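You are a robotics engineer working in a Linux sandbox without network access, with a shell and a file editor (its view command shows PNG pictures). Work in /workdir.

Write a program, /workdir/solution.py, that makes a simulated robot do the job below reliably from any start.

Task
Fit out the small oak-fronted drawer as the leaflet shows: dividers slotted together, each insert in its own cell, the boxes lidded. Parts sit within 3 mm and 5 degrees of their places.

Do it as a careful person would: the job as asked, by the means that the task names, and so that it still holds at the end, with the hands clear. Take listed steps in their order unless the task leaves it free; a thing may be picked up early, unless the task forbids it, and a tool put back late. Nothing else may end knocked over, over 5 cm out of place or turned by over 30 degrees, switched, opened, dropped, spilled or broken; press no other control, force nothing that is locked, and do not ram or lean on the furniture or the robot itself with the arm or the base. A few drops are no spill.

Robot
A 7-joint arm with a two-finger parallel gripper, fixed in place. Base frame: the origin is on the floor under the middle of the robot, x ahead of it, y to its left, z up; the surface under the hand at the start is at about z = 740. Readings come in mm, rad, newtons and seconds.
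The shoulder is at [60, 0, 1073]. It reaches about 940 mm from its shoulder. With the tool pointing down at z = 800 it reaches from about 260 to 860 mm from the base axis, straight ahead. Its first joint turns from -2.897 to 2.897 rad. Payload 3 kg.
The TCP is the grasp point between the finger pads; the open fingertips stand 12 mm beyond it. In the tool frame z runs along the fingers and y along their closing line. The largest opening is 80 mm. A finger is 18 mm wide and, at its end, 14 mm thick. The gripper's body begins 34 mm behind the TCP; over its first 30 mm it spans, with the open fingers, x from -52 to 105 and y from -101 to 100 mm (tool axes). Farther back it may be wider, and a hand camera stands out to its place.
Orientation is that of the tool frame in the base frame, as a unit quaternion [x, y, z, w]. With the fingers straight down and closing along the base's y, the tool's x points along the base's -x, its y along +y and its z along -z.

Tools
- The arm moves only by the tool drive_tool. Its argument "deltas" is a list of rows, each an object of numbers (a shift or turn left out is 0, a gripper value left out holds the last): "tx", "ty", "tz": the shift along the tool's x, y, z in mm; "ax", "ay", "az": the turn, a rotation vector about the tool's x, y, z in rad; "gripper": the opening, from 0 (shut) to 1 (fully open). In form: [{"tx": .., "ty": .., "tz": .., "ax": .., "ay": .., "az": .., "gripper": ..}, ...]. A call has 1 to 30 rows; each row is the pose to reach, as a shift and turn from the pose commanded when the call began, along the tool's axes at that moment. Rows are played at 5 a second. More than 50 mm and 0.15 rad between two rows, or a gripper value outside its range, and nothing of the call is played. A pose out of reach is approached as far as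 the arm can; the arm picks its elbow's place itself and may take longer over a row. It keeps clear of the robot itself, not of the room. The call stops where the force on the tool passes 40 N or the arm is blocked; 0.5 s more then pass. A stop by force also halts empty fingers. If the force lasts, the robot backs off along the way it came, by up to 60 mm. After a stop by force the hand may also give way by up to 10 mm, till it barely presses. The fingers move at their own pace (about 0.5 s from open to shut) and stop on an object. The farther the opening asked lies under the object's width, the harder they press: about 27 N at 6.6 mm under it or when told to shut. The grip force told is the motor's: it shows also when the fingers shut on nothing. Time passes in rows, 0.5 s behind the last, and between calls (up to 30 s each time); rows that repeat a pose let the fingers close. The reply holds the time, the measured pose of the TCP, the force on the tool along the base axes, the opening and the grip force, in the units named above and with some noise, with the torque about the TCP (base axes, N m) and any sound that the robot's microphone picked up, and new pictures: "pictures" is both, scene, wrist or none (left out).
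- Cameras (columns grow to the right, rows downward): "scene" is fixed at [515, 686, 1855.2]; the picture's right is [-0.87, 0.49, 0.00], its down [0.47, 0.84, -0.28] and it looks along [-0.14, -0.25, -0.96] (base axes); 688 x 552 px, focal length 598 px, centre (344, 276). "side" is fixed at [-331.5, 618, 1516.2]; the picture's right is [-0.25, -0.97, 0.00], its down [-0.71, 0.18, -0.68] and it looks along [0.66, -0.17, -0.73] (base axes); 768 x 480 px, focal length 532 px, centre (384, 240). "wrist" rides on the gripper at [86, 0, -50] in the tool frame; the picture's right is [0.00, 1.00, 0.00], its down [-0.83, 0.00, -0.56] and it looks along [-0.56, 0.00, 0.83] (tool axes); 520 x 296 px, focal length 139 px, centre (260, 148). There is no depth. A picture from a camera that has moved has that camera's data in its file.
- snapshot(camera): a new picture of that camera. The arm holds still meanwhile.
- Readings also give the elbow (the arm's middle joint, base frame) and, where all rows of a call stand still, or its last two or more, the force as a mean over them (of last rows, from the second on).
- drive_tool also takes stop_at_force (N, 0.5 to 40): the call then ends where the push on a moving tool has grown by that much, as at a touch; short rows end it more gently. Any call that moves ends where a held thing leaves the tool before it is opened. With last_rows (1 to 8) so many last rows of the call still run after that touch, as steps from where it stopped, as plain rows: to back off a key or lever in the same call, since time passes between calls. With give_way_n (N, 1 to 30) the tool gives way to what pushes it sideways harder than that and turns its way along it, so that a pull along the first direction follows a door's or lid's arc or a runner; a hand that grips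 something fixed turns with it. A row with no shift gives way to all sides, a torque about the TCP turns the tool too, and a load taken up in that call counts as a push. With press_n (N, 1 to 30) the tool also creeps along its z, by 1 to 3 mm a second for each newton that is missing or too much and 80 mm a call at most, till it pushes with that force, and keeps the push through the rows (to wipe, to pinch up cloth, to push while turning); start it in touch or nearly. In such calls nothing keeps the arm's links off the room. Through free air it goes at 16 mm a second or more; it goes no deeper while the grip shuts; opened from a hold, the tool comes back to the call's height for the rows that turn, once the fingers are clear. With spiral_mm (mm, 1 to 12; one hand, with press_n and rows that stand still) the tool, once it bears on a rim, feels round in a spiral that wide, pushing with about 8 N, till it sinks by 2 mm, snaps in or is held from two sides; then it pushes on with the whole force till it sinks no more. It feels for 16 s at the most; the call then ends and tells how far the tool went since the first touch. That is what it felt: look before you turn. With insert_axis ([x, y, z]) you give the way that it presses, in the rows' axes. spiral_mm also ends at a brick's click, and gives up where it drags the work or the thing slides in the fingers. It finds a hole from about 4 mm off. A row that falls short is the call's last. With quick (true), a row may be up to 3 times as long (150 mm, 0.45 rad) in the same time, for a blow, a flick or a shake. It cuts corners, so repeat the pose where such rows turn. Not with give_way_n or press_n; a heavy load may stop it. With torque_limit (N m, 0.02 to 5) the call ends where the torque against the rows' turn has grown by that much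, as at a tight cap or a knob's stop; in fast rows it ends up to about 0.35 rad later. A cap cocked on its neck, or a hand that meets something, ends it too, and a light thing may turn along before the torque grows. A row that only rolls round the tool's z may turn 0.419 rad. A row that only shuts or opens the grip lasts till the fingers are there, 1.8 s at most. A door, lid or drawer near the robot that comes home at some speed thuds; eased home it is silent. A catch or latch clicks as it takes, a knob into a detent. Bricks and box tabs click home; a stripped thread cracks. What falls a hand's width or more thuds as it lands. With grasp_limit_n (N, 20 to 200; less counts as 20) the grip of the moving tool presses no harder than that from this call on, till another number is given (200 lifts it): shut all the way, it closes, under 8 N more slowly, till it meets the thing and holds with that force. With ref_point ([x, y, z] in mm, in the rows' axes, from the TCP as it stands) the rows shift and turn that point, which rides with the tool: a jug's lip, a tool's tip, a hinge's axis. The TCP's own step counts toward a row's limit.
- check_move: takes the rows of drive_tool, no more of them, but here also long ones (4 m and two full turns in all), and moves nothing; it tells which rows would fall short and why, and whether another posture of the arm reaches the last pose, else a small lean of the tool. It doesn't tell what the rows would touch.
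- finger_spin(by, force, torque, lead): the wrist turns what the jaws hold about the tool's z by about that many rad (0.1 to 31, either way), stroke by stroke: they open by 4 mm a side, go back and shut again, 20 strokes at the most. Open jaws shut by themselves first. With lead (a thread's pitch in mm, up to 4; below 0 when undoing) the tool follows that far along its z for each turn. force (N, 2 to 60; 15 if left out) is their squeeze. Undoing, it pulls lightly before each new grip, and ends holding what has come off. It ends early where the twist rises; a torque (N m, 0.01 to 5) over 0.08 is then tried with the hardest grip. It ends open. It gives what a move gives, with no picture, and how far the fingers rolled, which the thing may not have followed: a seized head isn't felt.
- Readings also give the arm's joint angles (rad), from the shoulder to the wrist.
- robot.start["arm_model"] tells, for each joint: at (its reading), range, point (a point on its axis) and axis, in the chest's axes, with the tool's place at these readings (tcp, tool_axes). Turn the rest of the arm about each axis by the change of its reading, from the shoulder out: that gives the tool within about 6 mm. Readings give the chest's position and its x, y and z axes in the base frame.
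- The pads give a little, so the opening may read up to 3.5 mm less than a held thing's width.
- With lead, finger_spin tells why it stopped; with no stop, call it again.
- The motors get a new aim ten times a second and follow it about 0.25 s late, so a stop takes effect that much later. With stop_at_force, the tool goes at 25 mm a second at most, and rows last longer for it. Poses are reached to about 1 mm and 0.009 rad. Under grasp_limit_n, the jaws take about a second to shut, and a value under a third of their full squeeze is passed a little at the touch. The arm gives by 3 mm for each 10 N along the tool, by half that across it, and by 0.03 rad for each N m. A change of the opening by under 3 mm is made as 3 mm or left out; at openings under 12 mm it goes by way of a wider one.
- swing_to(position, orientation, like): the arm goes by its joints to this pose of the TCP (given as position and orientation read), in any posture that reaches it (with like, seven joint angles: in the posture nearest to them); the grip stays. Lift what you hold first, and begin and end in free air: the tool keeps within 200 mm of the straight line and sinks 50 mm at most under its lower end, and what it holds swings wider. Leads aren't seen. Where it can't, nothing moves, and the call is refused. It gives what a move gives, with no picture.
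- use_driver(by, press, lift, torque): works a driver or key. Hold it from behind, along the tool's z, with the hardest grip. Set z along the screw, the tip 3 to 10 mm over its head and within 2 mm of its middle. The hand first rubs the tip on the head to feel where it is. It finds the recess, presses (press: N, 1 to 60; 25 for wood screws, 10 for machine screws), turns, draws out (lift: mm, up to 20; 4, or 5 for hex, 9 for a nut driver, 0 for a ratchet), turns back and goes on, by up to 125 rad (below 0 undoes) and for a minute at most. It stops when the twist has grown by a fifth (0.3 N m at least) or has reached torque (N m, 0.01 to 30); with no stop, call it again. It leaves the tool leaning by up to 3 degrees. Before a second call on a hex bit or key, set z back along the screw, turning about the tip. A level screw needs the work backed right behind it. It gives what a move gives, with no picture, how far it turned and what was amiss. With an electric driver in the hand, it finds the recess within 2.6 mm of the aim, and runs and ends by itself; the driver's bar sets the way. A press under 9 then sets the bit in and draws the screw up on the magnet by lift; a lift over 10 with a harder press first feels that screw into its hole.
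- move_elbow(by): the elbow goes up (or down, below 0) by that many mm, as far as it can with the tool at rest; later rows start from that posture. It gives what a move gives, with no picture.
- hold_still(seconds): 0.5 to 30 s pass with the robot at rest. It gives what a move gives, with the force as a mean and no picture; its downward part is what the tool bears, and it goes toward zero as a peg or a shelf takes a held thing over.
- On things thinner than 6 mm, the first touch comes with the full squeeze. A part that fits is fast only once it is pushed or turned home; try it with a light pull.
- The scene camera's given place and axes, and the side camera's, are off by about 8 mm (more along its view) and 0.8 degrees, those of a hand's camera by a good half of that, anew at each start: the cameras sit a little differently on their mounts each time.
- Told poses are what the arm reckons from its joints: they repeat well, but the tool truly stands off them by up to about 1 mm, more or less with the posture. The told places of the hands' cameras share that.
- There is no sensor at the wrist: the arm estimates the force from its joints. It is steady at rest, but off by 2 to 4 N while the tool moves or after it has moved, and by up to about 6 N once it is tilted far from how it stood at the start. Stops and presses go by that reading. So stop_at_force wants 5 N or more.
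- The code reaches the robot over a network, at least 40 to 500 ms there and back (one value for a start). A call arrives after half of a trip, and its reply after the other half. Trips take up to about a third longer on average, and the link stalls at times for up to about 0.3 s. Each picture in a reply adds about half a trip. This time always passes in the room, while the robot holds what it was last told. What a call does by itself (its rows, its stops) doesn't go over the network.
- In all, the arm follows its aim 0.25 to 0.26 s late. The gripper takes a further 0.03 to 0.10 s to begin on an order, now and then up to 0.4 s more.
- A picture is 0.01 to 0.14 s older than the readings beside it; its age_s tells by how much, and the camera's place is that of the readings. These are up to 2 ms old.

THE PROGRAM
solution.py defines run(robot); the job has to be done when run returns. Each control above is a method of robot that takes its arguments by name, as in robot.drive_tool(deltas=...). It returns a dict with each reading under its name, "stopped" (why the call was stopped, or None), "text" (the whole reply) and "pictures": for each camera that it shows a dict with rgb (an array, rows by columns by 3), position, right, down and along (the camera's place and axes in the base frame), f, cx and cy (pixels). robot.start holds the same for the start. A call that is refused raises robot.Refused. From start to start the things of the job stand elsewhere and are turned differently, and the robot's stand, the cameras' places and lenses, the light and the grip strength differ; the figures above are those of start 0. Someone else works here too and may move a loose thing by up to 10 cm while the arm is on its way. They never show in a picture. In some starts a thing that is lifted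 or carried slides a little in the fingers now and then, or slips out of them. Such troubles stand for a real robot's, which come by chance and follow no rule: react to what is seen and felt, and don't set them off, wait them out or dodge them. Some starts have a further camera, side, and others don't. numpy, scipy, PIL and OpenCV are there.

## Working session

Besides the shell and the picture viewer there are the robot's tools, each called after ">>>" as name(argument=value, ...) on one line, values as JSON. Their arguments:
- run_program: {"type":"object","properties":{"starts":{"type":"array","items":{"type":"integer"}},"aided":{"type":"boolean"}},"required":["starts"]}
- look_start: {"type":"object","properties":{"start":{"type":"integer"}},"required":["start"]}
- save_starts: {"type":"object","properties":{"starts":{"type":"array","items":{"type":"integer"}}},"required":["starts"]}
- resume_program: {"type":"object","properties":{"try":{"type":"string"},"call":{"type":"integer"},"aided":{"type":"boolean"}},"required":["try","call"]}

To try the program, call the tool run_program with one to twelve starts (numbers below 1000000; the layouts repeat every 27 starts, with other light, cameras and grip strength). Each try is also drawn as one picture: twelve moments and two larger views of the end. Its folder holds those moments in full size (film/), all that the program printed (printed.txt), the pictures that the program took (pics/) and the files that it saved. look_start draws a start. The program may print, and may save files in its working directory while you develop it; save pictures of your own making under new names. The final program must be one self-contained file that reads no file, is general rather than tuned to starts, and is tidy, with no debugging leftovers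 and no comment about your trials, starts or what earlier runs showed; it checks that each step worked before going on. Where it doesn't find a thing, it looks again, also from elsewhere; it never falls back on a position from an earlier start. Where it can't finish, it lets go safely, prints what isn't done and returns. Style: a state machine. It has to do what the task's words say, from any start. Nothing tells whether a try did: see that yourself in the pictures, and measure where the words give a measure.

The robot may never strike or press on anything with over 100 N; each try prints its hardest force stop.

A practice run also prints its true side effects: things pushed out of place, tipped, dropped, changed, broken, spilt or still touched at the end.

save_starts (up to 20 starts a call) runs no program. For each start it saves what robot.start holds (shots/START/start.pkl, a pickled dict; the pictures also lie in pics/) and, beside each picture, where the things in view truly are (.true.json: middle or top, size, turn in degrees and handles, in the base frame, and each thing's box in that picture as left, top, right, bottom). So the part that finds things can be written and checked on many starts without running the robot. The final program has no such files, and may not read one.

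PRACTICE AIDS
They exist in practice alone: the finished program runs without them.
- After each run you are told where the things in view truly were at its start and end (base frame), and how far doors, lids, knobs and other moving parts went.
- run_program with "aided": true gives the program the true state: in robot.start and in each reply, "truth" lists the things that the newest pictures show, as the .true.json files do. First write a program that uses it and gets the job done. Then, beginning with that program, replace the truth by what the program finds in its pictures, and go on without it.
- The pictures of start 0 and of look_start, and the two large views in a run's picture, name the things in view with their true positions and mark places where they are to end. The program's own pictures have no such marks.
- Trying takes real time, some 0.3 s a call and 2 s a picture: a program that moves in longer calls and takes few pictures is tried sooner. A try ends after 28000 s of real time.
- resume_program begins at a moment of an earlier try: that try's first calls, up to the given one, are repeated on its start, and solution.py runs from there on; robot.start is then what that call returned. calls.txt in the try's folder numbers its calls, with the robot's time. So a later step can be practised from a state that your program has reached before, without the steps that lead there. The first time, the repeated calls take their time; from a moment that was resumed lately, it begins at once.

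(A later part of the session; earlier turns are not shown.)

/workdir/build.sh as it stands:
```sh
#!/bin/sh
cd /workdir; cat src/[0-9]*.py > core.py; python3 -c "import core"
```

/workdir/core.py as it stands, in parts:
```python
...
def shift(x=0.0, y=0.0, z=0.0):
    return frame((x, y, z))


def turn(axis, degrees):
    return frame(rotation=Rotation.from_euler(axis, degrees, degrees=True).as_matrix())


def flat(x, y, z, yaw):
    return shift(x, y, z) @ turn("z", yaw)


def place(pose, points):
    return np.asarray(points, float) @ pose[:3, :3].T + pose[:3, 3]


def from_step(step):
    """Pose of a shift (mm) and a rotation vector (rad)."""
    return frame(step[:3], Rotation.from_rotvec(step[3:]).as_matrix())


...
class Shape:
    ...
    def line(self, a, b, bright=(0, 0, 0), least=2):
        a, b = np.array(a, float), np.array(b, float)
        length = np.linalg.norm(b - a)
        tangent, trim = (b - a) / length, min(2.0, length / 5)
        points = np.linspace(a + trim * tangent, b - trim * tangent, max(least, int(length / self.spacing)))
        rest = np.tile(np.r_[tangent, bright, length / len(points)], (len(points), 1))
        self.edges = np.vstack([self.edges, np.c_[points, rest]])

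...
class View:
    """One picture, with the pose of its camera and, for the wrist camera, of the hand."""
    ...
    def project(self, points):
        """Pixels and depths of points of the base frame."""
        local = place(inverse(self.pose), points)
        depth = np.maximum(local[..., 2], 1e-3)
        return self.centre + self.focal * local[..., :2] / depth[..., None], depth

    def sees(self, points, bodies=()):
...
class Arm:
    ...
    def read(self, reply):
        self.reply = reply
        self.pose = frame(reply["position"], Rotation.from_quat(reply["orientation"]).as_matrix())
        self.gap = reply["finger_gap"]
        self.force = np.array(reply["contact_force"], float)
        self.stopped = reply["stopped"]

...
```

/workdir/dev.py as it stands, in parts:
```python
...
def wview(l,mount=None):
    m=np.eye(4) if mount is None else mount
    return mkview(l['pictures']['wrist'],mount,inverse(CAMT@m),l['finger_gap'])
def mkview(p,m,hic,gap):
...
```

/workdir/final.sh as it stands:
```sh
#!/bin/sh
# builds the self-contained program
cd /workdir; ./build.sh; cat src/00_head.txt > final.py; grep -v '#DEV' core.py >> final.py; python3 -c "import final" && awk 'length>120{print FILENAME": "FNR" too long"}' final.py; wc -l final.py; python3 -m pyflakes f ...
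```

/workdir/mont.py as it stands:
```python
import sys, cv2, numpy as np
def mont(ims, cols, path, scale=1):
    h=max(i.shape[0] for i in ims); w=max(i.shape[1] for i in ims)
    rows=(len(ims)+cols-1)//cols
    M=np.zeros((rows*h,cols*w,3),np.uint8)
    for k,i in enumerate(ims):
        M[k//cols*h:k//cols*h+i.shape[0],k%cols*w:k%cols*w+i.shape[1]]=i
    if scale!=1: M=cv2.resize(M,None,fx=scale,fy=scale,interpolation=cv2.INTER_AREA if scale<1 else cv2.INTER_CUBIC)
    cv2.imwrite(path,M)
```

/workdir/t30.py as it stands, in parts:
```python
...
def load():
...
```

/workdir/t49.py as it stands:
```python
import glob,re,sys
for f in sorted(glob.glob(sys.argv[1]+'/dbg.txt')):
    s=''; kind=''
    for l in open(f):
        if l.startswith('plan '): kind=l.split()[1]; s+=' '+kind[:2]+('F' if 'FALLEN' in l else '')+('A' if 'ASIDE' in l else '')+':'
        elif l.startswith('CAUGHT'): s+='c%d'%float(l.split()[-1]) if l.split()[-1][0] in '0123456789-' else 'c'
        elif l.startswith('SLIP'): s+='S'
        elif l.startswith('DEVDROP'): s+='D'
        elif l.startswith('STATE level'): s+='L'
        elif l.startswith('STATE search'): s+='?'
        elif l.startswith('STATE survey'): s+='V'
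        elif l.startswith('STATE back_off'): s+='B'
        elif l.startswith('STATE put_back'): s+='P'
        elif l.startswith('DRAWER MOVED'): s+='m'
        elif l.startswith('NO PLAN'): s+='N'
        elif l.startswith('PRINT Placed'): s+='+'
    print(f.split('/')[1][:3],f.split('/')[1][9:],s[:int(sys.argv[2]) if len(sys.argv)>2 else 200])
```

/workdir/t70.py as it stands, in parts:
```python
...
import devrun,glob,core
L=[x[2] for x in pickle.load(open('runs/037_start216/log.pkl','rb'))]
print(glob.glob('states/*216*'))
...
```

>>> run_program(starts=[233,234,235,236,237,238,239,240,241,242,243,244])

```text
start 233: the program ran to its end; ended at 705 s after 263 calls; force stops 0; side effects: none; picture: runs/039_start233/film.png
truly, at the start (base frame, mm): long divider middle [38.0, 740.0, 766.0], turned 45.0 degrees; long divider middle [127.0, 651.0, 766.0], turned 45.0 degrees; short divider middle [8.0, 770.0, 766.0], turned 45.0 degrees; short divider middle [67.0, 711.0, 766.0], turned 45.0 degrees; short divider middle [97.0, 681.0, 766.0], turned 45.0 degrees; walnut box middle [530.0, 430.0, 768.0], turned 79.0 degrees; walnut lid middle [131.0, 408.0, 754.0], turned -42.0 degrees; walnut box middle [352.0, 245.0, 768.0], turned 120.0 degrees; walnut lid middle [591.0, 338.0, 754.0], turned 142.0 degrees; walnut box middle [659.0, 279.0, 768.0], turned 156.0 degrees; walnut lid middle [508.0, 222.0, 754.0], turned -176.0 degrees; steel brush cup middle [653.0, 458.0, 783.0], turned -4.0 degrees; cherry lipstick block middle [721.0, 201.0, 774.0], turned 179.0 degrees; steel brush cup middle [721.0, 387.0, 783.0], turned -132.0 degrees; cherry lipstick block middle [640.0, 90.0, 774.0], turned -149.0 degrees; black ring stand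 middle [438.0, 289.0, 776.0], turned -40.0 degrees
truly, at the end (base frame, mm): long divider middle [269.0, 480.0, 768.0], turned 135.0 degrees; long divider middle [315.0, 527.0, 768.0], turned 135.0 degrees; short divider middle [339.0, 457.0, 768.0], turned -135.0 degrees; short divider middle [245.0, 549.0, 768.0], turned -135.0 degrees; short divider middle [292.0, 503.0, 768.0], turned -135.0 degrees; walnut box middle [270.0, 526.0, 776.0], turned 45.0 degrees; walnut lid middle [270.0, 526.0, 811.0], turned 45.0 degrees; walnut box middle [268.0, 433.0, 776.0], turned 45.0 degrees; walnut lid middle [362.0, 434.0, 811.0], turned 136.0 degrees; walnut box middle [363.0, 434.0, 776.0], turned -134.0 degrees; walnut lid middle [268.0, 432.0, 811.0], turned -134.0 degrees; steel brush cup middle [269.0, 618.0, 791.0], turned 20.0 degrees; cherry lipstick block middle [316.0, 572.0, 782.0], turned -135.0 degrees; steel brush cup middle [408.0, 480.0, 791.0], turned -130.0 degrees; cherry lipstick block middle [362.0, 527.0, 782.0], turned -135.0 degrees; black ring stand middle [175.0, 525.0, 784.0], turned 45.0 degrees
The drawer is fitted out.
cpu 85 calls 264

start 234: the program ran to its end; ended at 723 s after 288 calls; force stops 0; side effects: none; picture: runs/039_start234/film.png
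truly, at the start (base frame, mm): long divider middle [108.0, 670.0, 766.0], turned 45.0 degrees; long divider middle [197.0, 580.0, 766.0], turned 45.0 degrees; short divider middle [79.0, 699.0, 766.0], turned 45.0 degrees; short divider middle [138.0, 640.0, 766.0], turned 45.0 degrees; short divider middle [168.0, 610.0, 766.0], turned 45.0 degrees; walnut box middle [631.0, 120.0, 768.0], turned 109.0 degrees; walnut lid middle [351.0, 191.0, 754.0], turned -124.0 degrees; walnut box middle [783.0, 139.0, 768.0], turned 177.0 degrees; walnut lid middle [444.0, 150.0, 754.0], turned -29.0 degrees; walnut box middle [791.0, 290.0, 768.0], turned -178.0 degrees; walnut lid middle [549.0, 51.0, 754.0], turned -65.0 degrees; steel brush cup middle [613.0, 324.0, 783.0], turned -157.0 degrees; cherry lipstick block middle [501.0, 264.0, 774.0], turned -41.0 degrees; steel brush cup middle [699.0, 380.0, 783.0], turned -92.0 degrees; cherry lipstick block middle [615.0, -22.0, 774.0], turned -103.0 degrees; black ring stand middle [555.0, 177.0, 776.0], turned -44.0 degrees
truly, at the end (base frame, mm): long divider middle [339.0, 408.0, 768.0], turned 135.0 degrees; long divider middle [385.0, 455.0, 768.0], turned 135.0 degrees; short divider middle [408.0, 385.0, 768.0], turned 45.0 degrees; short divider middle [315.0, 479.0, 768.0], turned -135.0 degrees; short divider middle [362.0, 432.0, 768.0], turned -135.0 degrees; walnut box middle [338.0, 361.0, 776.0], turned 135.0 degrees; walnut lid middle [339.0, 454.0, 811.0], turned -135.0 degrees; walnut box middle [432.0, 361.0, 776.0], turned -135.0 degrees; walnut lid middle [338.0, 361.0, 811.0], turned 45.0 degrees; walnut box middle [339.0, 454.0, 776.0], turned -45.0 degrees; walnut lid middle [432.0, 360.0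, 811.0], turned -45.0 degrees; steel brush cup middle [339.0, 548.0, 791.0], turned -124.0 degrees; cherry lipstick block middle [385.0, 501.0, 782.0], turned -45.0 degrees; steel brush cup middle [479.0, 407.0, 791.0], turned -77.0 degrees; cherry lipstick block middle [433.0, 454.0, 782.0], turned -46.0 degrees; black ring stand middle [246.0, 455.0, 784.0], turned 45.0 degrees
The drawer is fitted out.
cpu 90 calls 289

start 235: the program ran to its end; ended at 703 s after 263 calls; force stops 0; side effects: none; picture: runs/039_start235/film.png
truly, at the start (base frame, mm): long divider middle [108.0, 740.0, 766.0], turned 45.0 degrees; long divider middle [197.0, 651.0, 766.0], turned 45.0 degrees; short divider middle [79.0, 770.0, 766.0], turned 45.0 degrees; short divider middle [138.0, 711.0, 766.0], turned 45.0 degrees; short divider middle [168.0, 681.0, 766.0], turned 45.0 degrees; walnut box middle [626.0, 453.0, 768.0], turned 117.0 degrees; walnut lid middle [491.0, 178.0, 754.0], turned 46.0 degrees; walnut box middle [332.0, 282.0, 768.0], turned -152.0 degrees; walnut lid middle [643.0, 218.0, 754.0], turned -160.0 degrees; walnut box middle [732.0, 324.0, 768.0], turned -71.0 degrees; walnut lid middle [558.0, 97.0, 754.0], turned -28.0 degrees; steel brush cup middle [733.0, 536.0, 783.0], turned 105.0 degrees; cherry lipstick block middle [417.0, 220.0, 774.0], turned -51.0 degrees; steel brush cup middle [805.0, 259.0, 783.0], turned 131.0 degrees; cherry lipstick block middle [642.0, 47.0, 774.0], turned 55.0 degrees; black ring stand middle [539.0, 245.0, 776.0], turned -50.0 degrees
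truly, at the end (base frame, mm): long divider middle [339.0, 480.0, 768.0], turned 135.0 degrees; long divider middle [385.0, 526.0, 768.0], turned 135.0 degrees; short divider middle [409.0, 456.0, 768.0], turned -135.0 degrees; short divider middle [315.0, 549.0, 768.0], turned -135.0 degrees; short divider middle [362.0, 503.0, 768.0], turned -135.0 degrees; walnut box middle [338.0, 433.0, 776.0], turned 135.0 degrees; walnut lid middle [338.0, 432.0, 811.0], turned 45.0 degrees; walnut box middle [339.0, 525.0, 776.0], turned -46.0 degrees; walnut lid middle [432.0, 431.0, 811.0], turned -135.0 degrees; walnut box middle [432.0, 432.0, 776.0], turned -45.0 degrees; walnut lid middle [339.0, 525.0, 811.0], turned 44.0 degrees; steel brush cup middle [479.0, 479.0, 791.0], turned 121.0 degrees; cherry lipstick block middle [385.0, 572.0, 782.0], turned -45.0 degrees; steel brush cup middle [339.0, 619.0, 791.0], turned -180.0 degrees; cherry lipstick block middle [433.0, 526.0, 782.0], turned 135.0 degrees; black ring stand middle [246.0, 526.0, 784.0], turned 45.0 degrees
The drawer is fitted out.
cpu 72 calls 264

start 236: the program ran to its end; ended at 708 s after 279 calls; force stops 0; side effects: none; picture: runs/039_start236/film.png
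truly, at the start (base frame, mm): long divider middle [179.0, 670.0, 766.0], turned 45.0 degrees; long divider middle [268.0, 580.0, 766.0], turned 45.0 degrees; short divider middle [149.0, 699.0, 766.0], turned 45.0 degrees; short divider middle [209.0, 640.0, 766.0], turned 45.0 degrees; short divider middle [238.0, 610.0, 766.0], turned 45.0 degrees; walnut box middle [690.0, 384.0, 768.0], turned -143.0 degrees; walnut lid middle [556.0, 115.0, 754.0], turned 51.0 degrees; walnut box middle [706.0, 286.0, 768.0], turned -40.0 degrees; walnut lid middle [634.0, 47.0, 754.0], turned -91.0 degrees; walnut box middle [713.0, 138.0, 768.0], turned -102.0 degrees; walnut lid middle [717.0, -15.0, 754.0], turned 13.0 degrees; steel brush cup middle [820.0, 207.0, 783.0], turned 86.0 degrees; cherry lipstick block middle [534.0, 238.0, 774.0], turned -152.0 degrees; steel brush cup middle [828.0, 413.0, 783.0], turned 119.0 degrees; cherry lipstick block middle [810.0, 71.0, 774.0], turned -95.0 degrees; black ring stand middle [605.0, 184.0, 776.0], turned -58.0 degrees
truly, at the end (base frame, mm): long divider middle [409.0, 408.0, 768.0], turned 135.0 degrees; long divider middle [456.0, 454.0, 768.0], turned 135.0 degrees; short divider middle [479.0, 384.0, 768.0], turned 45.0 degrees; short divider middle [387.0, 478.0, 768.0], turned -135.0 degrees; short divider middle [433.0, 431.0, 768.0], turned -135.0 degrees; walnut box middle [503.0, 360.0, 776.0], turned -45.0 degrees; walnut lid middle [502.0, 360.0, 811.0], turned 45.0 degrees; walnut box middle [411.0, 454.0, 776.0], turned -45.0 degrees; walnut lid middle [409.0, 360.0, 811.0], turned -45.0 degrees; walnut box middle [409.0, 360.0, 776.0], turned -136.0 degrees; walnut lid middle [411.0, 453.0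, 811.0], turned 45.0 degrees; steel brush cup middle [410.0, 547.0, 791.0], turned 124.0 degrees; cherry lipstick block middle [456.0, 501.0, 782.0], turned -135.0 degrees; steel brush cup middle [550.0, 407.0, 791.0], turned 164.0 degrees; cherry lipstick block middle [503.0, 453.0, 782.0], turned -45.0 degrees; black ring stand middle [315.0, 454.0, 784.0], turned -45.0 degrees
The drawer is fitted out.
cpu 89 calls 280

start 237: the program ran to its end; ended at 826 s after 313 calls; force stops 0; side effects: none; picture: runs/039_start237/film.png
truly, at the start (base frame, mm): long divider middle [250.0, 599.0, 766.0], turned 45.0 degrees; long divider middle [339.0, 510.0, 766.0], turned 45.0 degrees; short divider middle [220.0, 629.0, 766.0], turned 45.0 degrees; short divider middle [279.0, 569.0, 766.0], turned 45.0 degrees; short divider middle [309.0, 539.0, 766.0], turned 45.0 degrees; walnut box middle [798.0, 283.0, 768.0], turned -169.0 degrees; walnut lid middle [462.0, 142.0, 754.0], turned -37.0 degrees; walnut box middle [822.0, 184.0, 768.0], turned -43.0 degrees; walnut lid middle [668.0, 86.0, 754.0], turned -41.0 degrees; walnut box middle [750.0, -127.0, 768.0], turned -47.0 degrees; walnut lid middle [743.0, 29.0, 754.0], turned -95.0 degrees; steel brush cup middle [823.0, -50.0, 783.0], turned 3.0 degrees; cherry lipstick block middle [581.0, 123.0, 774.0], turned 22.0 degrees; steel brush cup middle [894.0, 14.0, 783.0], turned 59.0 degrees; cherry lipstick block middle [917.0, 119.0, 774.0], turned 152.0 degrees; black ring stand middle [676.0, 235.0, 776.0], turned -63.0 degrees
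truly, at the end (base frame, mm): long divider middle [478.0, 335.0, 768.0], turned 135.0 degrees; long divider middle [525.0, 382.0, 768.0], turned 135.0 degrees; short divider middle [549.0, 312.0, 768.0], turned 45.0 degrees; short divider middle [456.0, 406.0, 768.0], turned 45.0 degrees; short divider middle [502.0, 359.0, 768.0], turned 45.0 degrees; walnut box middle [478.0, 381.0, 776.0], turned 45.0 degrees; walnut lid middle [478.0, 381.0, 811.0], turned -45.0 degrees; walnut box middle [571.0, 287.0, 776.0], turned 45.0 degrees; walnut lid middle [478.0, 288.0, 811.0], turned -46.0 degrees; walnut box middle [478.0, 288.0, 776.0], turned -45.0 degrees; walnut lid middle [571.0, 287.0, 811.0], turned -45.0 degrees; steel brush cup middle [479.0, 475.0, 791.0], turned 41.0 degrees; cherry lipstick block middle [525.0, 428.0, 782.0], turned 45.0 degrees; steel brush cup middle [620.0, 335.0, 791.0], turned 126.0 degrees; cherry lipstick block middle [573.0, 381.0, 782.0], turned 135.0 degrees; black ring stand middle [385.0, 381.0, 784.0], turned -45.0 degrees
The drawer is fitted out.
cpu 106 calls 314

start 238: the program ran to its end; ended at 707 s after 277 calls; force stops 0; side effects: none; picture: runs/039_start238/film.png
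truly, at the start (base frame, mm): long divider middle [108.0, 740.0, 766.0], turned 45.0 degrees; long divider middle [197.0, 651.0, 766.0], turned 45.0 degrees; short divider middle [79.0, 770.0, 766.0], turned 45.0 degrees; short divider middle [138.0, 711.0, 766.0], turned 45.0 degrees; short divider middle [168.0, 681.0, 766.0], turned 45.0 degrees; walnut box middle [529.0, 366.0, 768.0], turned -25.0 degrees; walnut lid middle [406.0, 211.0, 754.0], turned 142.0 degrees; walnut box middle [645.0, 334.0, 768.0], turned -157.0 degrees; walnut lid middle [486.0, 165.0, 754.0], turned -48.0 degrees; walnut box middle [769.0, 316.0, 768.0], turned 102.0 degrees; walnut lid middle [684.0, 69.0, 754.0], turned 112.0 degrees; steel brush cup middle [625.0, 457.0, 783.0], turned -48.0 degrees; cherry lipstick block middle [545.0, 238.0, 774.0], turned 77.0 degrees; steel brush cup middle [736.0, 443.0, 783.0], turned -9.0 degrees; cherry lipstick block middle [623.0, 183.0, 774.0], turned -48.0 degrees; black ring stand middle [548.0, 70.0, 776.0], turned 85.0 degrees
truly, at the end (base frame, mm): long divider middle [338.0, 479.0, 768.0], turned 135.0 degrees; long divider middle [385.0, 526.0, 768.0], turned 135.0 degrees; short divider middle [409.0, 456.0, 768.0], turned -135.0 degrees; short divider middle [316.0, 549.0, 768.0], turned -135.0 degrees; short divider middle [362.0, 502.0, 768.0], turned -135.0 degrees; walnut box middle [339.0, 431.0, 776.0], turned -45.0 degrees; walnut lid middle [339.0, 430.0, 811.0], turned 135.0 degrees; walnut box middle [432.0, 432.0, 776.0], turned -135.0 degrees; walnut lid middle [432.0, 431.0, 811.0], turned -45.0 degrees; walnut box middle [339.0, 525.0, 776.0], turned 135.0 degrees; walnut lid middle [339.0, 525.0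, 811.0], turned 135.0 degrees; steel brush cup middle [339.0, 619.0, 791.0], turned -7.0 degrees; cherry lipstick block middle [386.0, 572.0, 782.0], turned 135.0 degrees; steel brush cup middle [478.0, 478.0, 791.0], turned 15.0 degrees; cherry lipstick block middle [433.0, 526.0, 782.0], turned -45.0 degrees; black ring stand middle [245.0, 524.0, 784.0], turned 135.0 degrees
The drawer is fitted out.
cpu 89 calls 278

start 239: the program ran to its end; ended at 740 s after 288 calls; force stops 0; side effects: none; picture: runs/039_start239/film.png
truly, at the start (base frame, mm): long divider middle [108.0, 740.0, 766.0], turned 45.0 degrees; long divider middle [197.0, 651.0, 766.0], turned 45.0 degrees; short divider middle [78.0, 770.0, 766.0], turned 45.0 degrees; short divider middle [138.0, 711.0, 766.0], turned 45.0 degrees; short divider middle [168.0, 681.0, 766.0], turned 45.0 degrees; walnut box middle [589.0, 332.0, 768.0], turned 15.0 degrees; walnut lid middle [257.0, 356.0, 754.0], turned 50.0 degrees; walnut box middle [815.0, 437.0, 768.0], turned 147.0 degrees; walnut lid middle [596.0, 168.0, 754.0], turned -145.0 degrees; walnut box middle [667.0, 252.0, 768.0], turned 133.0 degrees; walnut lid middle [707.0, 131.0, 754.0], turned 92.0 degrees; steel brush cup middle [657.0, 427.0, 783.0], turned -49.0 degrees; cherry lipstick block middle [455.0, 291.0, 774.0], turned -38.0 degrees; steel brush cup middle [518.0, 567.0, 783.0], turned 40.0 degrees; cherry lipstick block middle [648.0, 44.0, 774.0], turned 21.0 degrees; black ring stand middle [403.0, 227.0, 776.0], turned -36.0 degrees
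truly, at the end (base frame, mm): long divider middle [339.0, 480.0, 768.0], turned 135.0 degrees; long divider middle [385.0, 527.0, 768.0], turned 135.0 degrees; short divider middle [409.0, 457.0, 768.0], turned -135.0 degrees; short divider middle [315.0, 550.0, 768.0], turned -135.0 degrees; short divider middle [362.0, 503.0, 768.0], turned -135.0 degrees; walnut box middle [339.0, 432.0, 776.0], turned -45.0 degrees; walnut lid middle [339.0, 527.0, 811.0], turned 136.0 degrees; walnut box middle [339.0, 527.0, 776.0], turned -135.0 degrees; walnut lid middle [339.0, 432.0, 811.0], turned -135.0 degrees; walnut box middle [432.0, 433.0, 776.0], turned -135.0 degrees; walnut lid middle [433.0, 433.0, 811.0], turned 135.0 degrees; steel brush cup middle [478.0, 480.0, 791.0], turned -38.0 degrees; cherry lipstick block middle [385.0, 573.0, 782.0], turned -45.0 degrees; steel brush cup middle [338.0, 620.0, 791.0], turned 72.0 degrees; cherry lipstick block middle [432.0, 526.0, 782.0], turned 45.0 degrees; black ring stand middle [246.0, 526.0, 784.0], turned 46.0 degrees
The drawer is fitted out.
cpu 87 calls 289

start 240: the program ran to its end; ended at 882 s after 333 calls; force stops 0; side effects: none; picture: runs/039_start240/film.png
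truly, at the start (base frame, mm): long divider middle [108.0, 740.0, 766.0], turned 45.0 degrees; long divider middle [197.0, 651.0, 766.0], turned 45.0 degrees; short divider middle [79.0, 770.0, 766.0], turned 45.0 degrees; short divider middle [138.0, 711.0, 766.0], turned 45.0 degrees; short divider middle [168.0, 681.0, 766.0], turned 45.0 degrees; walnut box middle [539.0, 385.0, 768.0], turned -35.0 degrees; walnut lid middle [431.0, 207.0, 754.0], turned 37.0 degrees; walnut box middle [613.0, 485.0, 768.0], turned 100.0 degrees; walnut lid middle [779.0, 307.0, 754.0], turned 120.0 degrees; walnut box middle [740.0, 469.0, 768.0], turned 156.0 degrees; walnut lid middle [536.0, 182.0, 754.0], turned 140.0 degrees; steel brush cup middle [448.0, 660.0, 783.0], turned -35.0 degrees; cherry lipstick block middle [495.0, 296.0, 774.0], turned -45.0 degrees; steel brush cup middle [675.0, 364.0, 783.0], turned -45.0 degrees; cherry lipstick block middle [671.0, 147.0, 774.0], turned -101.0 degrees; black ring stand middle [614.0, 283.0, 776.0], turned 76.0 degrees
truly, at the end (base frame, mm): long divider middle [339.0, 481.0, 768.0], turned 135.0 degrees; long divider middle [386.0, 528.0, 768.0], turned 135.0 degrees; short divider middle [410.0, 459.0, 768.0], turned -135.0 degrees; short divider middle [316.0, 551.0, 768.0], turned 45.0 degrees; short divider middle [363.0, 505.0, 768.0], turned -135.0 degrees; walnut box middle [339.0, 434.0, 776.0], turned -135.0 degrees; walnut lid middle [340.0, 434.0, 811.0], turned 45.0 degrees; walnut box middle [434.0, 434.0, 776.0], turned 135.0 degrees; walnut lid middle [338.0, 528.0, 811.0], turned -135.0 degrees; walnut box middle [338.0, 528.0, 776.0], turned 135.0 degrees; walnut lid middle [433.0, 434.0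, 811.0], turned 135.0 degrees; steel brush cup middle [339.0, 622.0, 791.0], turned 1.0 degrees; cherry lipstick block middle [386.0, 575.0, 782.0], turned -45.0 degrees; steel brush cup middle [479.0, 481.0, 791.0], turned -28.0 degrees; cherry lipstick block middle [433.0, 528.0, 782.0], turned -45.0 degrees; black ring stand middle [246.0, 528.0, 784.0], turned 135.0 degrees
The drawer is fitted out.
cpu 111 calls 334

start 241: the program ran to its end; ended at 680 s after 263 calls; force stops 0; side effects: none; picture: runs/039_start241/film.png
truly, at the start (base frame, mm): long divider middle [179.0, 740.0, 766.0], turned 45.0 degrees; long divider middle [268.0, 651.0, 766.0], turned 45.0 degrees; short divider middle [149.0, 770.0, 766.0], turned 45.0 degrees; short divider middle [209.0, 711.0, 766.0], turned 45.0 degrees; short divider middle [238.0, 681.0, 766.0], turned 45.0 degrees; walnut box middle [767.0, 417.0, 768.0], turned 62.0 degrees; walnut lid middle [339.0, 353.0, 754.0], turned 41.0 degrees; walnut box middle [676.0, 309.0, 768.0], turned -58.0 degrees; walnut lid middle [576.0, 283.0, 754.0], turned -50.0 degrees; walnut box middle [786.0, 248.0, 768.0], turned 18.0 degrees; walnut lid middle [598.0, 71.0, 754.0], turned -134.0 degrees; steel brush cup middle [679.0, 495.0, 783.0], turned -45.0 degrees; cherry lipstick block middle [608.0, 377.0, 774.0], turned -67.0 degrees; steel brush cup middle [841.0, 329.0, 783.0], turned 164.0 degrees; cherry lipstick block middle [735.0, 71.0, 774.0], turned -72.0 degrees; black ring stand middle [642.0, 213.0, 776.0], turned -115.0 degrees
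truly, at the end (base frame, mm): long divider middle [408.0, 479.0, 768.0], turned 135.0 degrees; long divider middle [455.0, 526.0, 768.0], turned 135.0 degrees; short divider middle [478.0, 455.0, 768.0], turned -135.0 degrees; short divider middle [385.0, 549.0, 768.0], turned -135.0 degrees; short divider middle [432.0, 502.0, 768.0], turned -135.0 degrees; walnut box middle [408.0, 527.0, 776.0], turned 45.0 degrees; walnut lid middle [407.0, 527.0, 811.0], turned 135.0 degrees; walnut box middle [408.0, 431.0, 776.0], turned -45.0 degrees; walnut lid middle [409.0, 431.0, 811.0], turned -45.0 degrees; walnut box middle [502.0, 432.0, 776.0], turned 135.0 degrees; walnut lid middle [502.0, 432.0, 811.0], turned -135.0 degrees; steel brush cup middle [410.0, 620.0, 791.0], turned -13.0 degrees; cherry lipstick block middle [455.0, 572.0, 782.0], turned -45.0 degrees; steel brush cup middle [549.0, 478.0, 791.0], turned -163.0 degrees; cherry lipstick block middle [502.0, 525.0, 782.0], turned -45.0 degrees; black ring stand middle [316.0, 527.0, 784.0], turned -46.0 degrees
The drawer is fitted out.
cpu 80 calls 264

start 242: the program ran to its end; ended at 738 s after 287 calls; force stops 0; side effects: none; picture: runs/039_start242/film.png
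truly, at the start (base frame, mm): long divider middle [214.0, 634.0, 766.0], turned 45.0 degrees; long divider middle [303.0, 545.0, 766.0], turned 45.0 degrees; short divider middle [185.0, 664.0, 766.0], turned 45.0 degrees; short divider middle [244.0, 605.0, 766.0], turned 45.0 degrees; short divider middle [274.0, 575.0, 766.0], turned 45.0 degrees; walnut box middle [646.0, 471.0, 768.0], turned 48.0 degrees; walnut lid middle [466.0, 145.0, 754.0], turned -32.0 degrees; walnut box middle [716.0, 163.0, 768.0], turned 48.0 degrees; walnut lid middle [550.0, 105.0, 754.0], turned 47.0 degrees; walnut box middle [903.0, 198.0, 768.0], turned -162.0 degrees; walnut lid middle [683.0, -59.0, 754.0], turned -56.0 degrees; steel brush cup middle [859.0, 380.0, 783.0], turned 123.0 degrees; cherry lipstick block middle [592.0, 209.0, 774.0], turned -33.0 degrees; steel brush cup middle [664.0, 269.0, 783.0], turned -112.0 degrees; cherry lipstick block middle [647.0, 75.0, 774.0], turned 123.0 degrees; black ring stand middle [751.0, 31.0, 776.0], turned -154.0 degrees
truly, at the end (base frame, mm): long divider middle [444.0, 373.0, 768.0], turned 135.0 degrees; long divider middle [491.0, 419.0, 768.0], turned 135.0 degrees; short divider middle [514.0, 349.0, 768.0], turned 45.0 degrees; short divider middle [421.0, 443.0, 768.0], turned -135.0 degrees; short divider middle [468.0, 396.0, 768.0], turned 45.0 degrees; walnut box middle [444.0, 325.0, 776.0], turned 45.0 degrees; walnut lid middle [444.0, 324.0, 811.0], turned -45.0 degrees; walnut box middle [538.0, 325.0, 776.0], turned 45.0 degrees; walnut lid middle [538.0, 325.0, 811.0], turned 135.0 degrees; walnut box middle [444.0, 418.0, 776.0], turned -45.0 degrees; walnut lid middle [444.0, 417.0, 811.0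], turned -45.0 degrees; steel brush cup middle [585.0, 373.0, 791.0], turned 131.0 degrees; cherry lipstick block middle [492.0, 466.0, 782.0], turned -45.0 degrees; steel brush cup middle [445.0, 512.0, 791.0], turned -74.0 degrees; cherry lipstick block middle [538.0, 419.0, 782.0], turned 135.0 degrees; black ring stand middle [351.0, 420.0, 784.0], turned -135.0 degrees
The drawer is fitted out.
cpu 97 calls 288

start 243: the program ran to its end; ended at 820 s after 298 calls; force stops 0; side effects: none; picture: runs/039_start243/film.png
truly, at the start (base frame, mm): long divider middle [108.0, 740.0, 766.0], turned 45.0 degrees; long divider middle [197.0, 651.0, 766.0], turned 45.0 degrees; short divider middle [79.0, 770.0, 766.0], turned 45.0 degrees; short divider middle [138.0, 711.0, 766.0], turned 45.0 degrees; short divider middle [168.0, 681.0, 766.0], turned 45.0 degrees; walnut box middle [787.0, 499.0, 768.0], turned 119.0 degrees; walnut lid middle [380.0, 222.0, 754.0], turned 126.0 degrees; walnut box middle [600.0, 53.0, 768.0], turned 58.0 degrees; walnut lid middle [506.0, 100.0, 754.0], turned 52.0 degrees; walnut box middle [713.0, 213.0, 768.0], turned -29.0 degrees; walnut lid middle [665.0, 117.0, 754.0], turned 46.0 degrees; steel brush cup middle [534.0, 360.0, 783.0], turned 65.0 degrees; cherry lipstick block middle [471.0, 264.0, 774.0], turned -144.0 degrees; steel brush cup middle [702.0, 322.0, 783.0], turned 51.0 degrees; cherry lipstick block middle [613.0, 172.0, 774.0], turned -42.0 degrees; black ring stand middle [584.0, 254.0, 776.0], turned -38.0 degrees
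truly, at the end (base frame, mm): long divider middle [338.0, 479.0, 768.0], turned 135.0 degrees; long divider middle [385.0, 526.0, 768.0], turned 135.0 degrees; short divider middle [409.0, 456.0, 768.0], turned -135.0 degrees; short divider middle [315.0, 549.0, 768.0], turned -135.0 degrees; short divider middle [362.0, 503.0, 768.0], turned -135.0 degrees; walnut box middle [339.0, 525.0, 776.0], turned -135.0 degrees; walnut lid middle [339.0, 431.0, 811.0], turned 135.0 degrees; walnut box middle [432.0, 431.0, 776.0], turned 135.0 degrees; walnut lid middle [431.0, 431.0, 811.0], turned 45.0 degrees; walnut box middle [339.0, 431.0, 776.0], turned -45.0 degrees; walnut lid middle [339.0, 525.0, 811.0], turned 45.0 degrees; steel brush cup middle [479.0, 478.0, 791.0], turned 73.0 degrees; cherry lipstick block middle [385.0, 572.0, 782.0], turned -135.0 degrees; steel brush cup middle [339.0, 619.0, 791.0], turned 54.0 degrees; cherry lipstick block middle [432.0, 526.0, 782.0], turned 45.0 degrees; black ring stand middle [245.0, 525.0, 784.0], turned 45.0 degrees
The drawer is fitted out.
cpu 91 calls 299

start 244: the program ran to its end; ended at 820 s after 306 calls; force stops 0; side effects: none; picture: runs/039_start244/film.png
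truly, at the start (base frame, mm): long divider middle [38.0, 670.0, 766.0], turned 45.0 degrees; long divider middle [127.0, 581.0, 766.0], turned 45.0 degrees; short divider middle [8.0, 699.0, 766.0], turned 45.0 degrees; short divider middle [67.0, 640.0, 766.0], turned 45.0 degrees; short divider middle [97.0, 610.0, 766.0], turned 45.0 degrees; walnut box middle [445.0, 250.0, 768.0], turned -54.0 degrees; walnut lid middle [505.0, 184.0, 754.0], turned 67.0 degrees; walnut box middle [571.0, -39.0, 768.0], turned -116.0 degrees; walnut lid middle [361.0, 181.0, 754.0], turned -21.0 degrees; walnut box middle [511.0, 322.0, 768.0], turned -140.0 degrees; walnut lid middle [438.0, 100.0, 754.0], turned -29.0 degrees; steel brush cup middle [655.0, 368.0, 783.0], turned -125.0 degrees; cherry lipstick block middle [790.0, 235.0, 774.0], turned -86.0 degrees; steel brush cup middle [625.0, 242.0, 783.0], turned -23.0 degrees; cherry lipstick block middle [549.0, 98.0, 774.0], turned 135.0 degrees; black ring stand middle [645.0, 58.0, 776.0], turned -26.0 degrees
truly, at the end (base frame, mm): long divider middle [268.0, 409.0, 768.0], turned 135.0 degrees; long divider middle [315.0, 455.0, 768.0], turned 135.0 degrees; short divider middle [338.0, 386.0, 768.0], turned -135.0 degrees; short divider middle [245.0, 479.0, 768.0], turned -135.0 degrees; short divider middle [292.0, 432.0, 768.0], turned -135.0 degrees; walnut box middle [267.0, 361.0, 776.0], turned -45.0 degrees; walnut lid middle [267.0, 361.0, 811.0], turned 135.0 degrees; walnut box middle [269.0, 455.0, 776.0], turned -45.0 degrees; walnut lid middle [361.0, 360.0, 811.0], turned -45.0 degrees; walnut box middle [361.0, 361.0, 776.0], turned -135.0 degrees; walnut lid middle [269.0, 454.0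, 811.0], turned 45.0 degrees; steel brush cup middle [408.0, 408.0, 791.0], turned -167.0 degrees; cherry lipstick block middle [315.0, 501.0, 782.0], turned -45.0 degrees; steel brush cup middle [268.0, 548.0, 791.0], turned 38.0 degrees; cherry lipstick block middle [361.0, 455.0, 782.0], turned -135.0 degrees; black ring stand middle [176.0, 455.0, 784.0], turned 45.0 degrees
The drawer is fitted out.
cpu 99 calls 307
```

```bash
cd /workdir && python t49.py 'runs/039_*' 150; grep -h "!! call" runs/039_*/dbg.txt | grep -v "left the tool\|it sank" | cut -c1-200 | head; grep -H "DRAWER MOVED" runs/03[89]_*/dbg.txt | cut -c1-120
```

```text
039 233 V lo:+ lo:+ sh:m+ sh:+ sh:+ bo:+ bo:+ bo:+ li:+ li:+ li:+ st:+ bl:+ bl:+ cu:+ cu:+
039 234 V lo:+ lo:mc1Lm+ sh:+ sh:mm+ sh:+ bo:+ bo:+ bo:+ li:+ li:+ li:BV li:+ st:+ bl:+ bl:+ cu:+ cu:+
039 235 V lo:+ lo:+ sh:+ sh:+ sh:+ bo:+ bo:+ bo:+ li:+ li:+ li:+ st:+ bl:+ bl:+ cu:+ cu:+
039 236 V lo:+ lo:+ sh:+ sh:m+ sh:+ bo:BV bo:+ bo:+ bo:+ li:+ li:+ li:+ st:+ bl:+ bl:+ cu:+ cu:+
039 237 V lo:+ lo:+ sh:m+ sh:+ sh:+ bo:S? bo:+ bo:+ bo:+ li:+ li:+ li:+ st:+ bl:+ bl:S? blFA:? bl:+ cu:+ cu:+
039 238 V lo:+ lo:+ sh:+ sh:+ sh:+ bo:+ bo:+ bo:c20+ li:?+ li:+ li:+ st:+ bl:+ bl:+ cu:+ cu:+
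039 239 V lo:+ lo:+ sh:mc6Lm+ sh:m+ sh:m+ bo:+ bo:+ bo:+ li:+ li:+ li:+ st:+ bl:+ bl:+ cu:+ cu:+
039 240 V lo:+ lo:+ sh:m+ sh:+ sh:S? shFA:? shF:Lc6Lm+ bo:+ bo:+ bo:+ li:+ li:+ li:+ st:+ bl:+ bl:+ cu:+ cu:+
039 241 V lo:+ lo:+ sh:+ sh:+ sh:+ bo:+ bo:+ bo:+ li:+ li:+ li:+ st:+ bl:+ bl:+ cu:+ cu:+
039 242 V lo:S? lo:+ lo:+ sh:+ sh:+ sh:+ bo:+ bo:+ bo:+ li:?+ li:+ li:+ st:+ bl:+ bl:+ cu:+ cu:m+
039 243 V lo:+ lo:+ sh:+ sh:+ sh:+ bo:+ bo:+ bo:+ li:S? li:+ li:+ li:+ st: st:+ bl:+ bl:S? bl:+ cu:+ cu:+
039 244 V lo:+ lo:+ sh:+ sh:+ sh:+ bo:+ bo:+ bo:+ li:+ li:+ li:+ st:+ bl:+ bl:+ cu:S? cuFA:? cu:+ cu:+
runs/038_start221/dbg.txt:DRAWER MOVED 0.72 [ 0.1   1.34 -0.    0.    0.    5.06]
runs/038_start222/dbg.txt:DRAWER MOVED 0.68 [ 0.56  1.55  0.    0.    0.   -3.21]
runs/038_start223/dbg.txt:DRAWER MOVED 0.82 [ 1.61 -1.02  0.    0.    0.   -3.32]
runs/038_start223/dbg.txt:DRAWER MOVED 0.66 [-0.86  2.01 -0.    0.    0.   -1.62]
runs/038_start225/dbg.txt:DRAWER MOVED 0.73 [ 0.48  2.36 -0.    0.    0.    1.33]
runs/038_start226/dbg.txt:DRAWER MOVED 0.75 [ 2.56 -0.22  0.    0.    0.    1.43]
runs/038_start227/dbg.txt:DRAWER MOVED 0.83 [ 1.91 -0.53  0.    0.    0.   -2.57]
runs/038_start228/dbg.txt:DRAWER MOVED 0.8 [0.76 1.74 0.   0.   0.   5.39]
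runs/038_start230/dbg.txt:DRAWER MOVED 0.7 [1.32 0.16 0.   0.   0.   7.79]
runs/038_start230/dbg.txt:DRAWER MOVED 0.72 [-0.61  0.64 -0.    0.    0.   -8.42]
runs/038_start231/dbg.txt:DRAWER MOVED 0.7 [0.46 1.06 0.   0.   0.   9.51]
runs/038_start231/dbg.txt:DRAWER MOVED 0.75 [ 0.05 -0.54 -0.    0.    0.   -8.81]
runs/038_start231/dbg.txt:DRAWER MOVED 0.72 [ 0.69 -2.03  0.    0.    0.   -5.84]
runs/039_start233/dbg.txt:DRAWER MOVED 0.71 [0.71 1.11 0.   0.   0.   5.17]
runs/039_start234/dbg.txt:DRAWER MOVED 0.62 [0.51 0.4  0.   0.   0.   7.68]
runs/039_start234/dbg.txt:DRAWER MOVED 0.69 [  0.34  -0.31  -0.     0.     0.   -10.23]
runs/039_start234/dbg.txt:DRAWER MOVED 0.76 [ 1.06 -0.43  0.    0.    0.    8.18]
runs/039_start234/dbg.txt:DRAWER MOVED 0.67 [-1.22  0.37  0.    0.    0.   -6.61]
runs/039_start236/dbg.txt:DRAWER MOVED 0.8 [ 1.67 -0.55  0.    0.    0.   -3.94]
runs/039_start237/dbg.txt:DRAWER MOVED 0.54 [ 1.24 -1.27 -0.    0.    0.   -2.18]
runs/039_start239/dbg.txt:DRAWER MOVED 0.55 [ 1.54 -0.77 -0.    0.    0.    5.22]
runs/039_start239/dbg.txt:DRAWER MOVED 0.67 [-1.39  0.7   0.    0.    0.   -5.69]
runs/039_start239/dbg.txt:DRAWER MOVED 0.76 [-0.16  0.53 -0.    0.    0.   11.16]
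runs/039_start239/dbg.txt:DRAWER MOVED 0.53 [-0.54  0.93  0.    0.    0.   -6.91]
runs/039_start240/dbg.txt:DRAWER MOVED 0.66 [-0.32  1.77  0.    0.    0.    6.95]
runs/039_start240/dbg.txt:DRAWER MOVED 0.58 [-0.37  1.82 -0.    0.    0.   -4.45]
runs/039_start242/dbg.txt:DRAWER MOVED 0.68 [ 0.69  1.94 -0.    0.    0.   -5.55]
```

View /workdir/runs/039_start240/film.png

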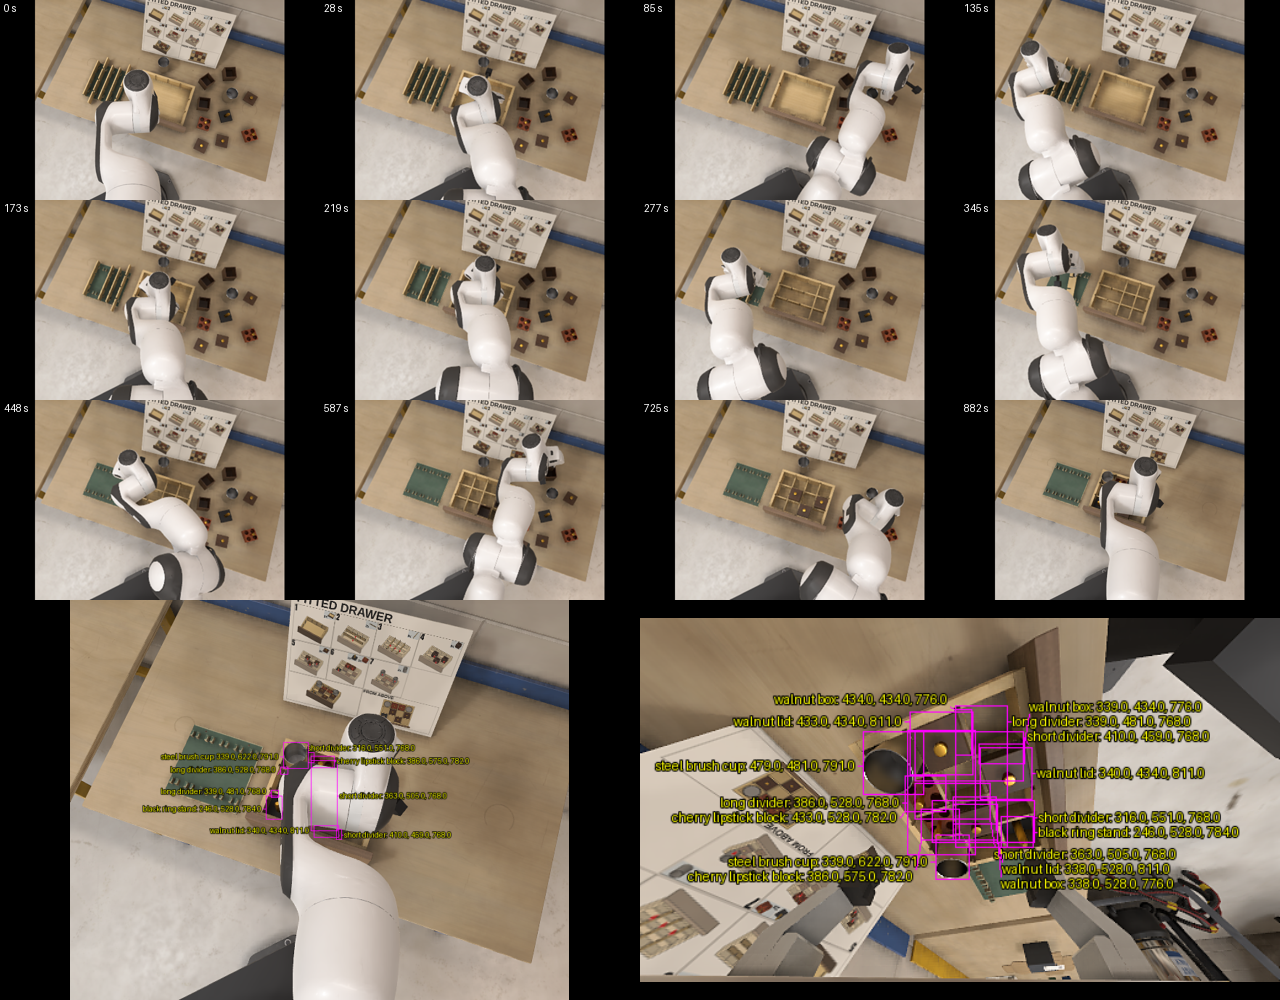

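```bash
cd /workdir && grep -h "^fixed" runs/039_start240/dbg.txt; cat > t72.py <<'E'
from dev import *
import glob,re
tiles=[]
for d in sorted(glob.glob('runs/038_*')+glob.glob('runs/039_*')+glob.glob('runs/030_start21[89]')+glob.glob('runs/030_start220')):
    L=[x[2] for x in pickle.load(open(d+'/log.pkl','rb'))]
    t=open(d+'/dbg.txt').read(); line=[l for l in t.split('\n') if l.startswith('fixed')][-1]
    x,y,a=[float(v) for v in re.findall(r'-?\d+\.?\d*(?:e[-+]?\d+)?',line.split('leaflet')[1])][-3:]
    m=[l for l in t.split('\n') if l.startswith('mount')][-1]; m=from_step(np.array([float(v) for v in m.split('[')[1].split(']')[0].split()])/[1,1,1,1e3,1e3,1e3])
    board=flat(x,y,740,np.degrees(a))@shift(z=4)@turn('x',-30)
    g=np.stack(np.meshgrid(np.linspace(-10,200,210),[0],np.linspace(120,0,120),indexing='ij'),-1)[:,0].transpose(1,0,2); P=place(board,g)
    bestv=None
    for l in L:
        for c,p in (l.get('pictures') or {}).items():
            v=wview(l,m) if c=='wrist' else View(p)
            if c=='scene' or c=='side' or v.sees(P[::30,::35].reshape(-1,3)).all():
                uv=v.project(P)[0]; area=cv2.contourArea(np.array([uv[0,0],uv[0,-1],uv[-1,-1],uv[-1,0]],np.float32))*(1 if c=='wrist' else .3)
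                if bestv is None or area>bestv[0]: bestv=(area,v,uv)
    _,v,uv=bestv; im=cv2.remap(v.rgb[...,::-1].copy(),uv[...,0].astype('f4'),uv[...,1].astype('f4'),cv2.INTER_CUBIC)
    cv2.putText(im,d[-3:],(2,14),0,.5,(0,0,255),1); tiles.append(im); del L
while len(tiles)%7: tiles.append(tiles[0]*0)
cv2.imwrite('v/a.png',np.vstack([np.hstack(tiles[k:k+7]) for k in range(0,len(tiles),7)]))
E
rm -f v/a.png; python t72.py
```

```text
fixed 1 [('drawer', 0.6, array([363.16, 497.48,  -0.79])), ('leaflet', 0.47, array([470.29, 746.26,  -0.74]))]Traceback (most recent call last):
  File "/workdir/t72.py", line 14, in <module>
    v=wview(l,m) if c=='wrist' else View(p)
      ~~~~~^^^^^
  File "/workdir/dev.py", line 9, in wview
    return mkview(l['pictures']['wrist'],mount,inverse(CAMT@m),l['finger_gap'])
                                                               ~^^^^^^^^^^^^^^
KeyError: 'finger_gap'
```

View /workdir/v/a.png

```text
The path /workdir/v/a.png does not exist. Please provide a valid path.
```

```bash
cd /workdir && sed -i "s/v=wview(l,m) if c=='wrist' else View(p)/v=mkview(p,m,inverse(CAMT@m),80) if c=='wrist' else View(p)/" t72.py && python t72.py
```

```text
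(no output)
```

View /workdir/v/a.png

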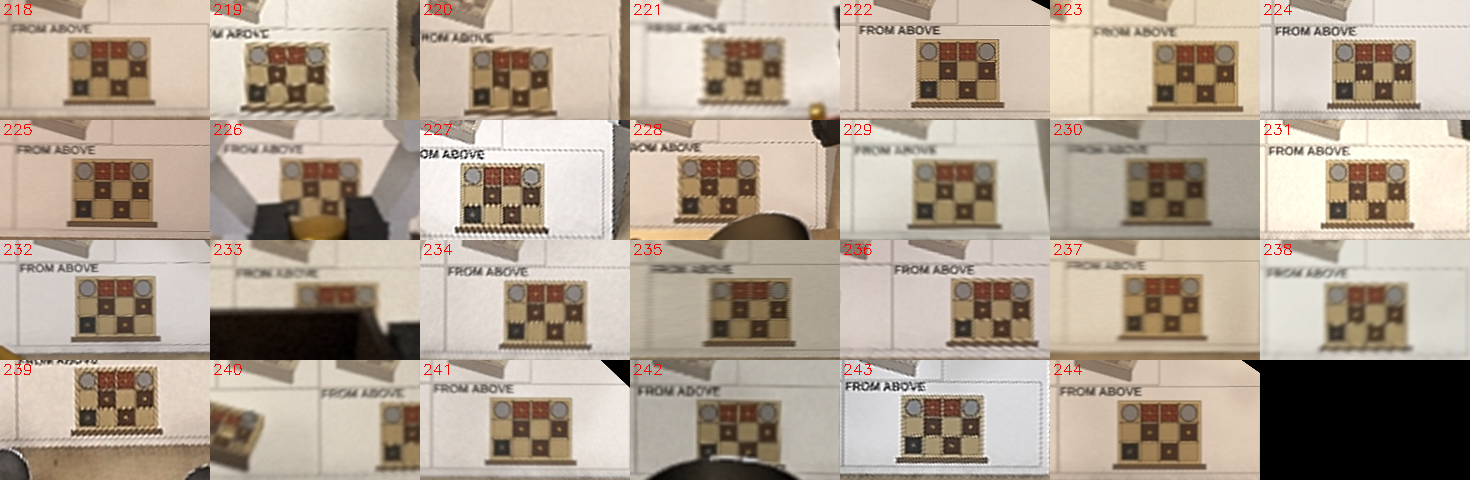

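```bash
cd /workdir && cp -r src src039 && ./final.sh && cp final.py solution.py && (python -m pyflakes solution.py 2>&1 | head -5); grep -n "dbg\|DEV\|devlog\|show(\|dump(\|open(\|truth\|pickle" solution.py; awk 'length>120' solution.py | wc -l; head -22 solution.py; grep -n "#" solution.py | grep -iv "^.*# ----" | cut -c1-170 | sed 's/^\([0-9]*\):.*# /\1: /' | head -60; python - <<'E'
import ast,re
s=open('/workdir/solution.py').read(); t=ast.parse(s)
names=[n.name for n in ast.walk(t) if isinstance(n,(ast.FunctionDef,ast.ClassDef))]+[x.id for n in t.body if isinstance(n,ast.Assign) for g in n.targets for x in ast.walk(g) if isinstance(x,ast.Name)]
print('unused:',[n for n in names if len(re.findall(r'\b'+n+r'\b',s))<2])
E
```

```text
1994 final.py
0
import sys; sys.path.insert(0,'/workdir')
from devrun import run
unused: []
```

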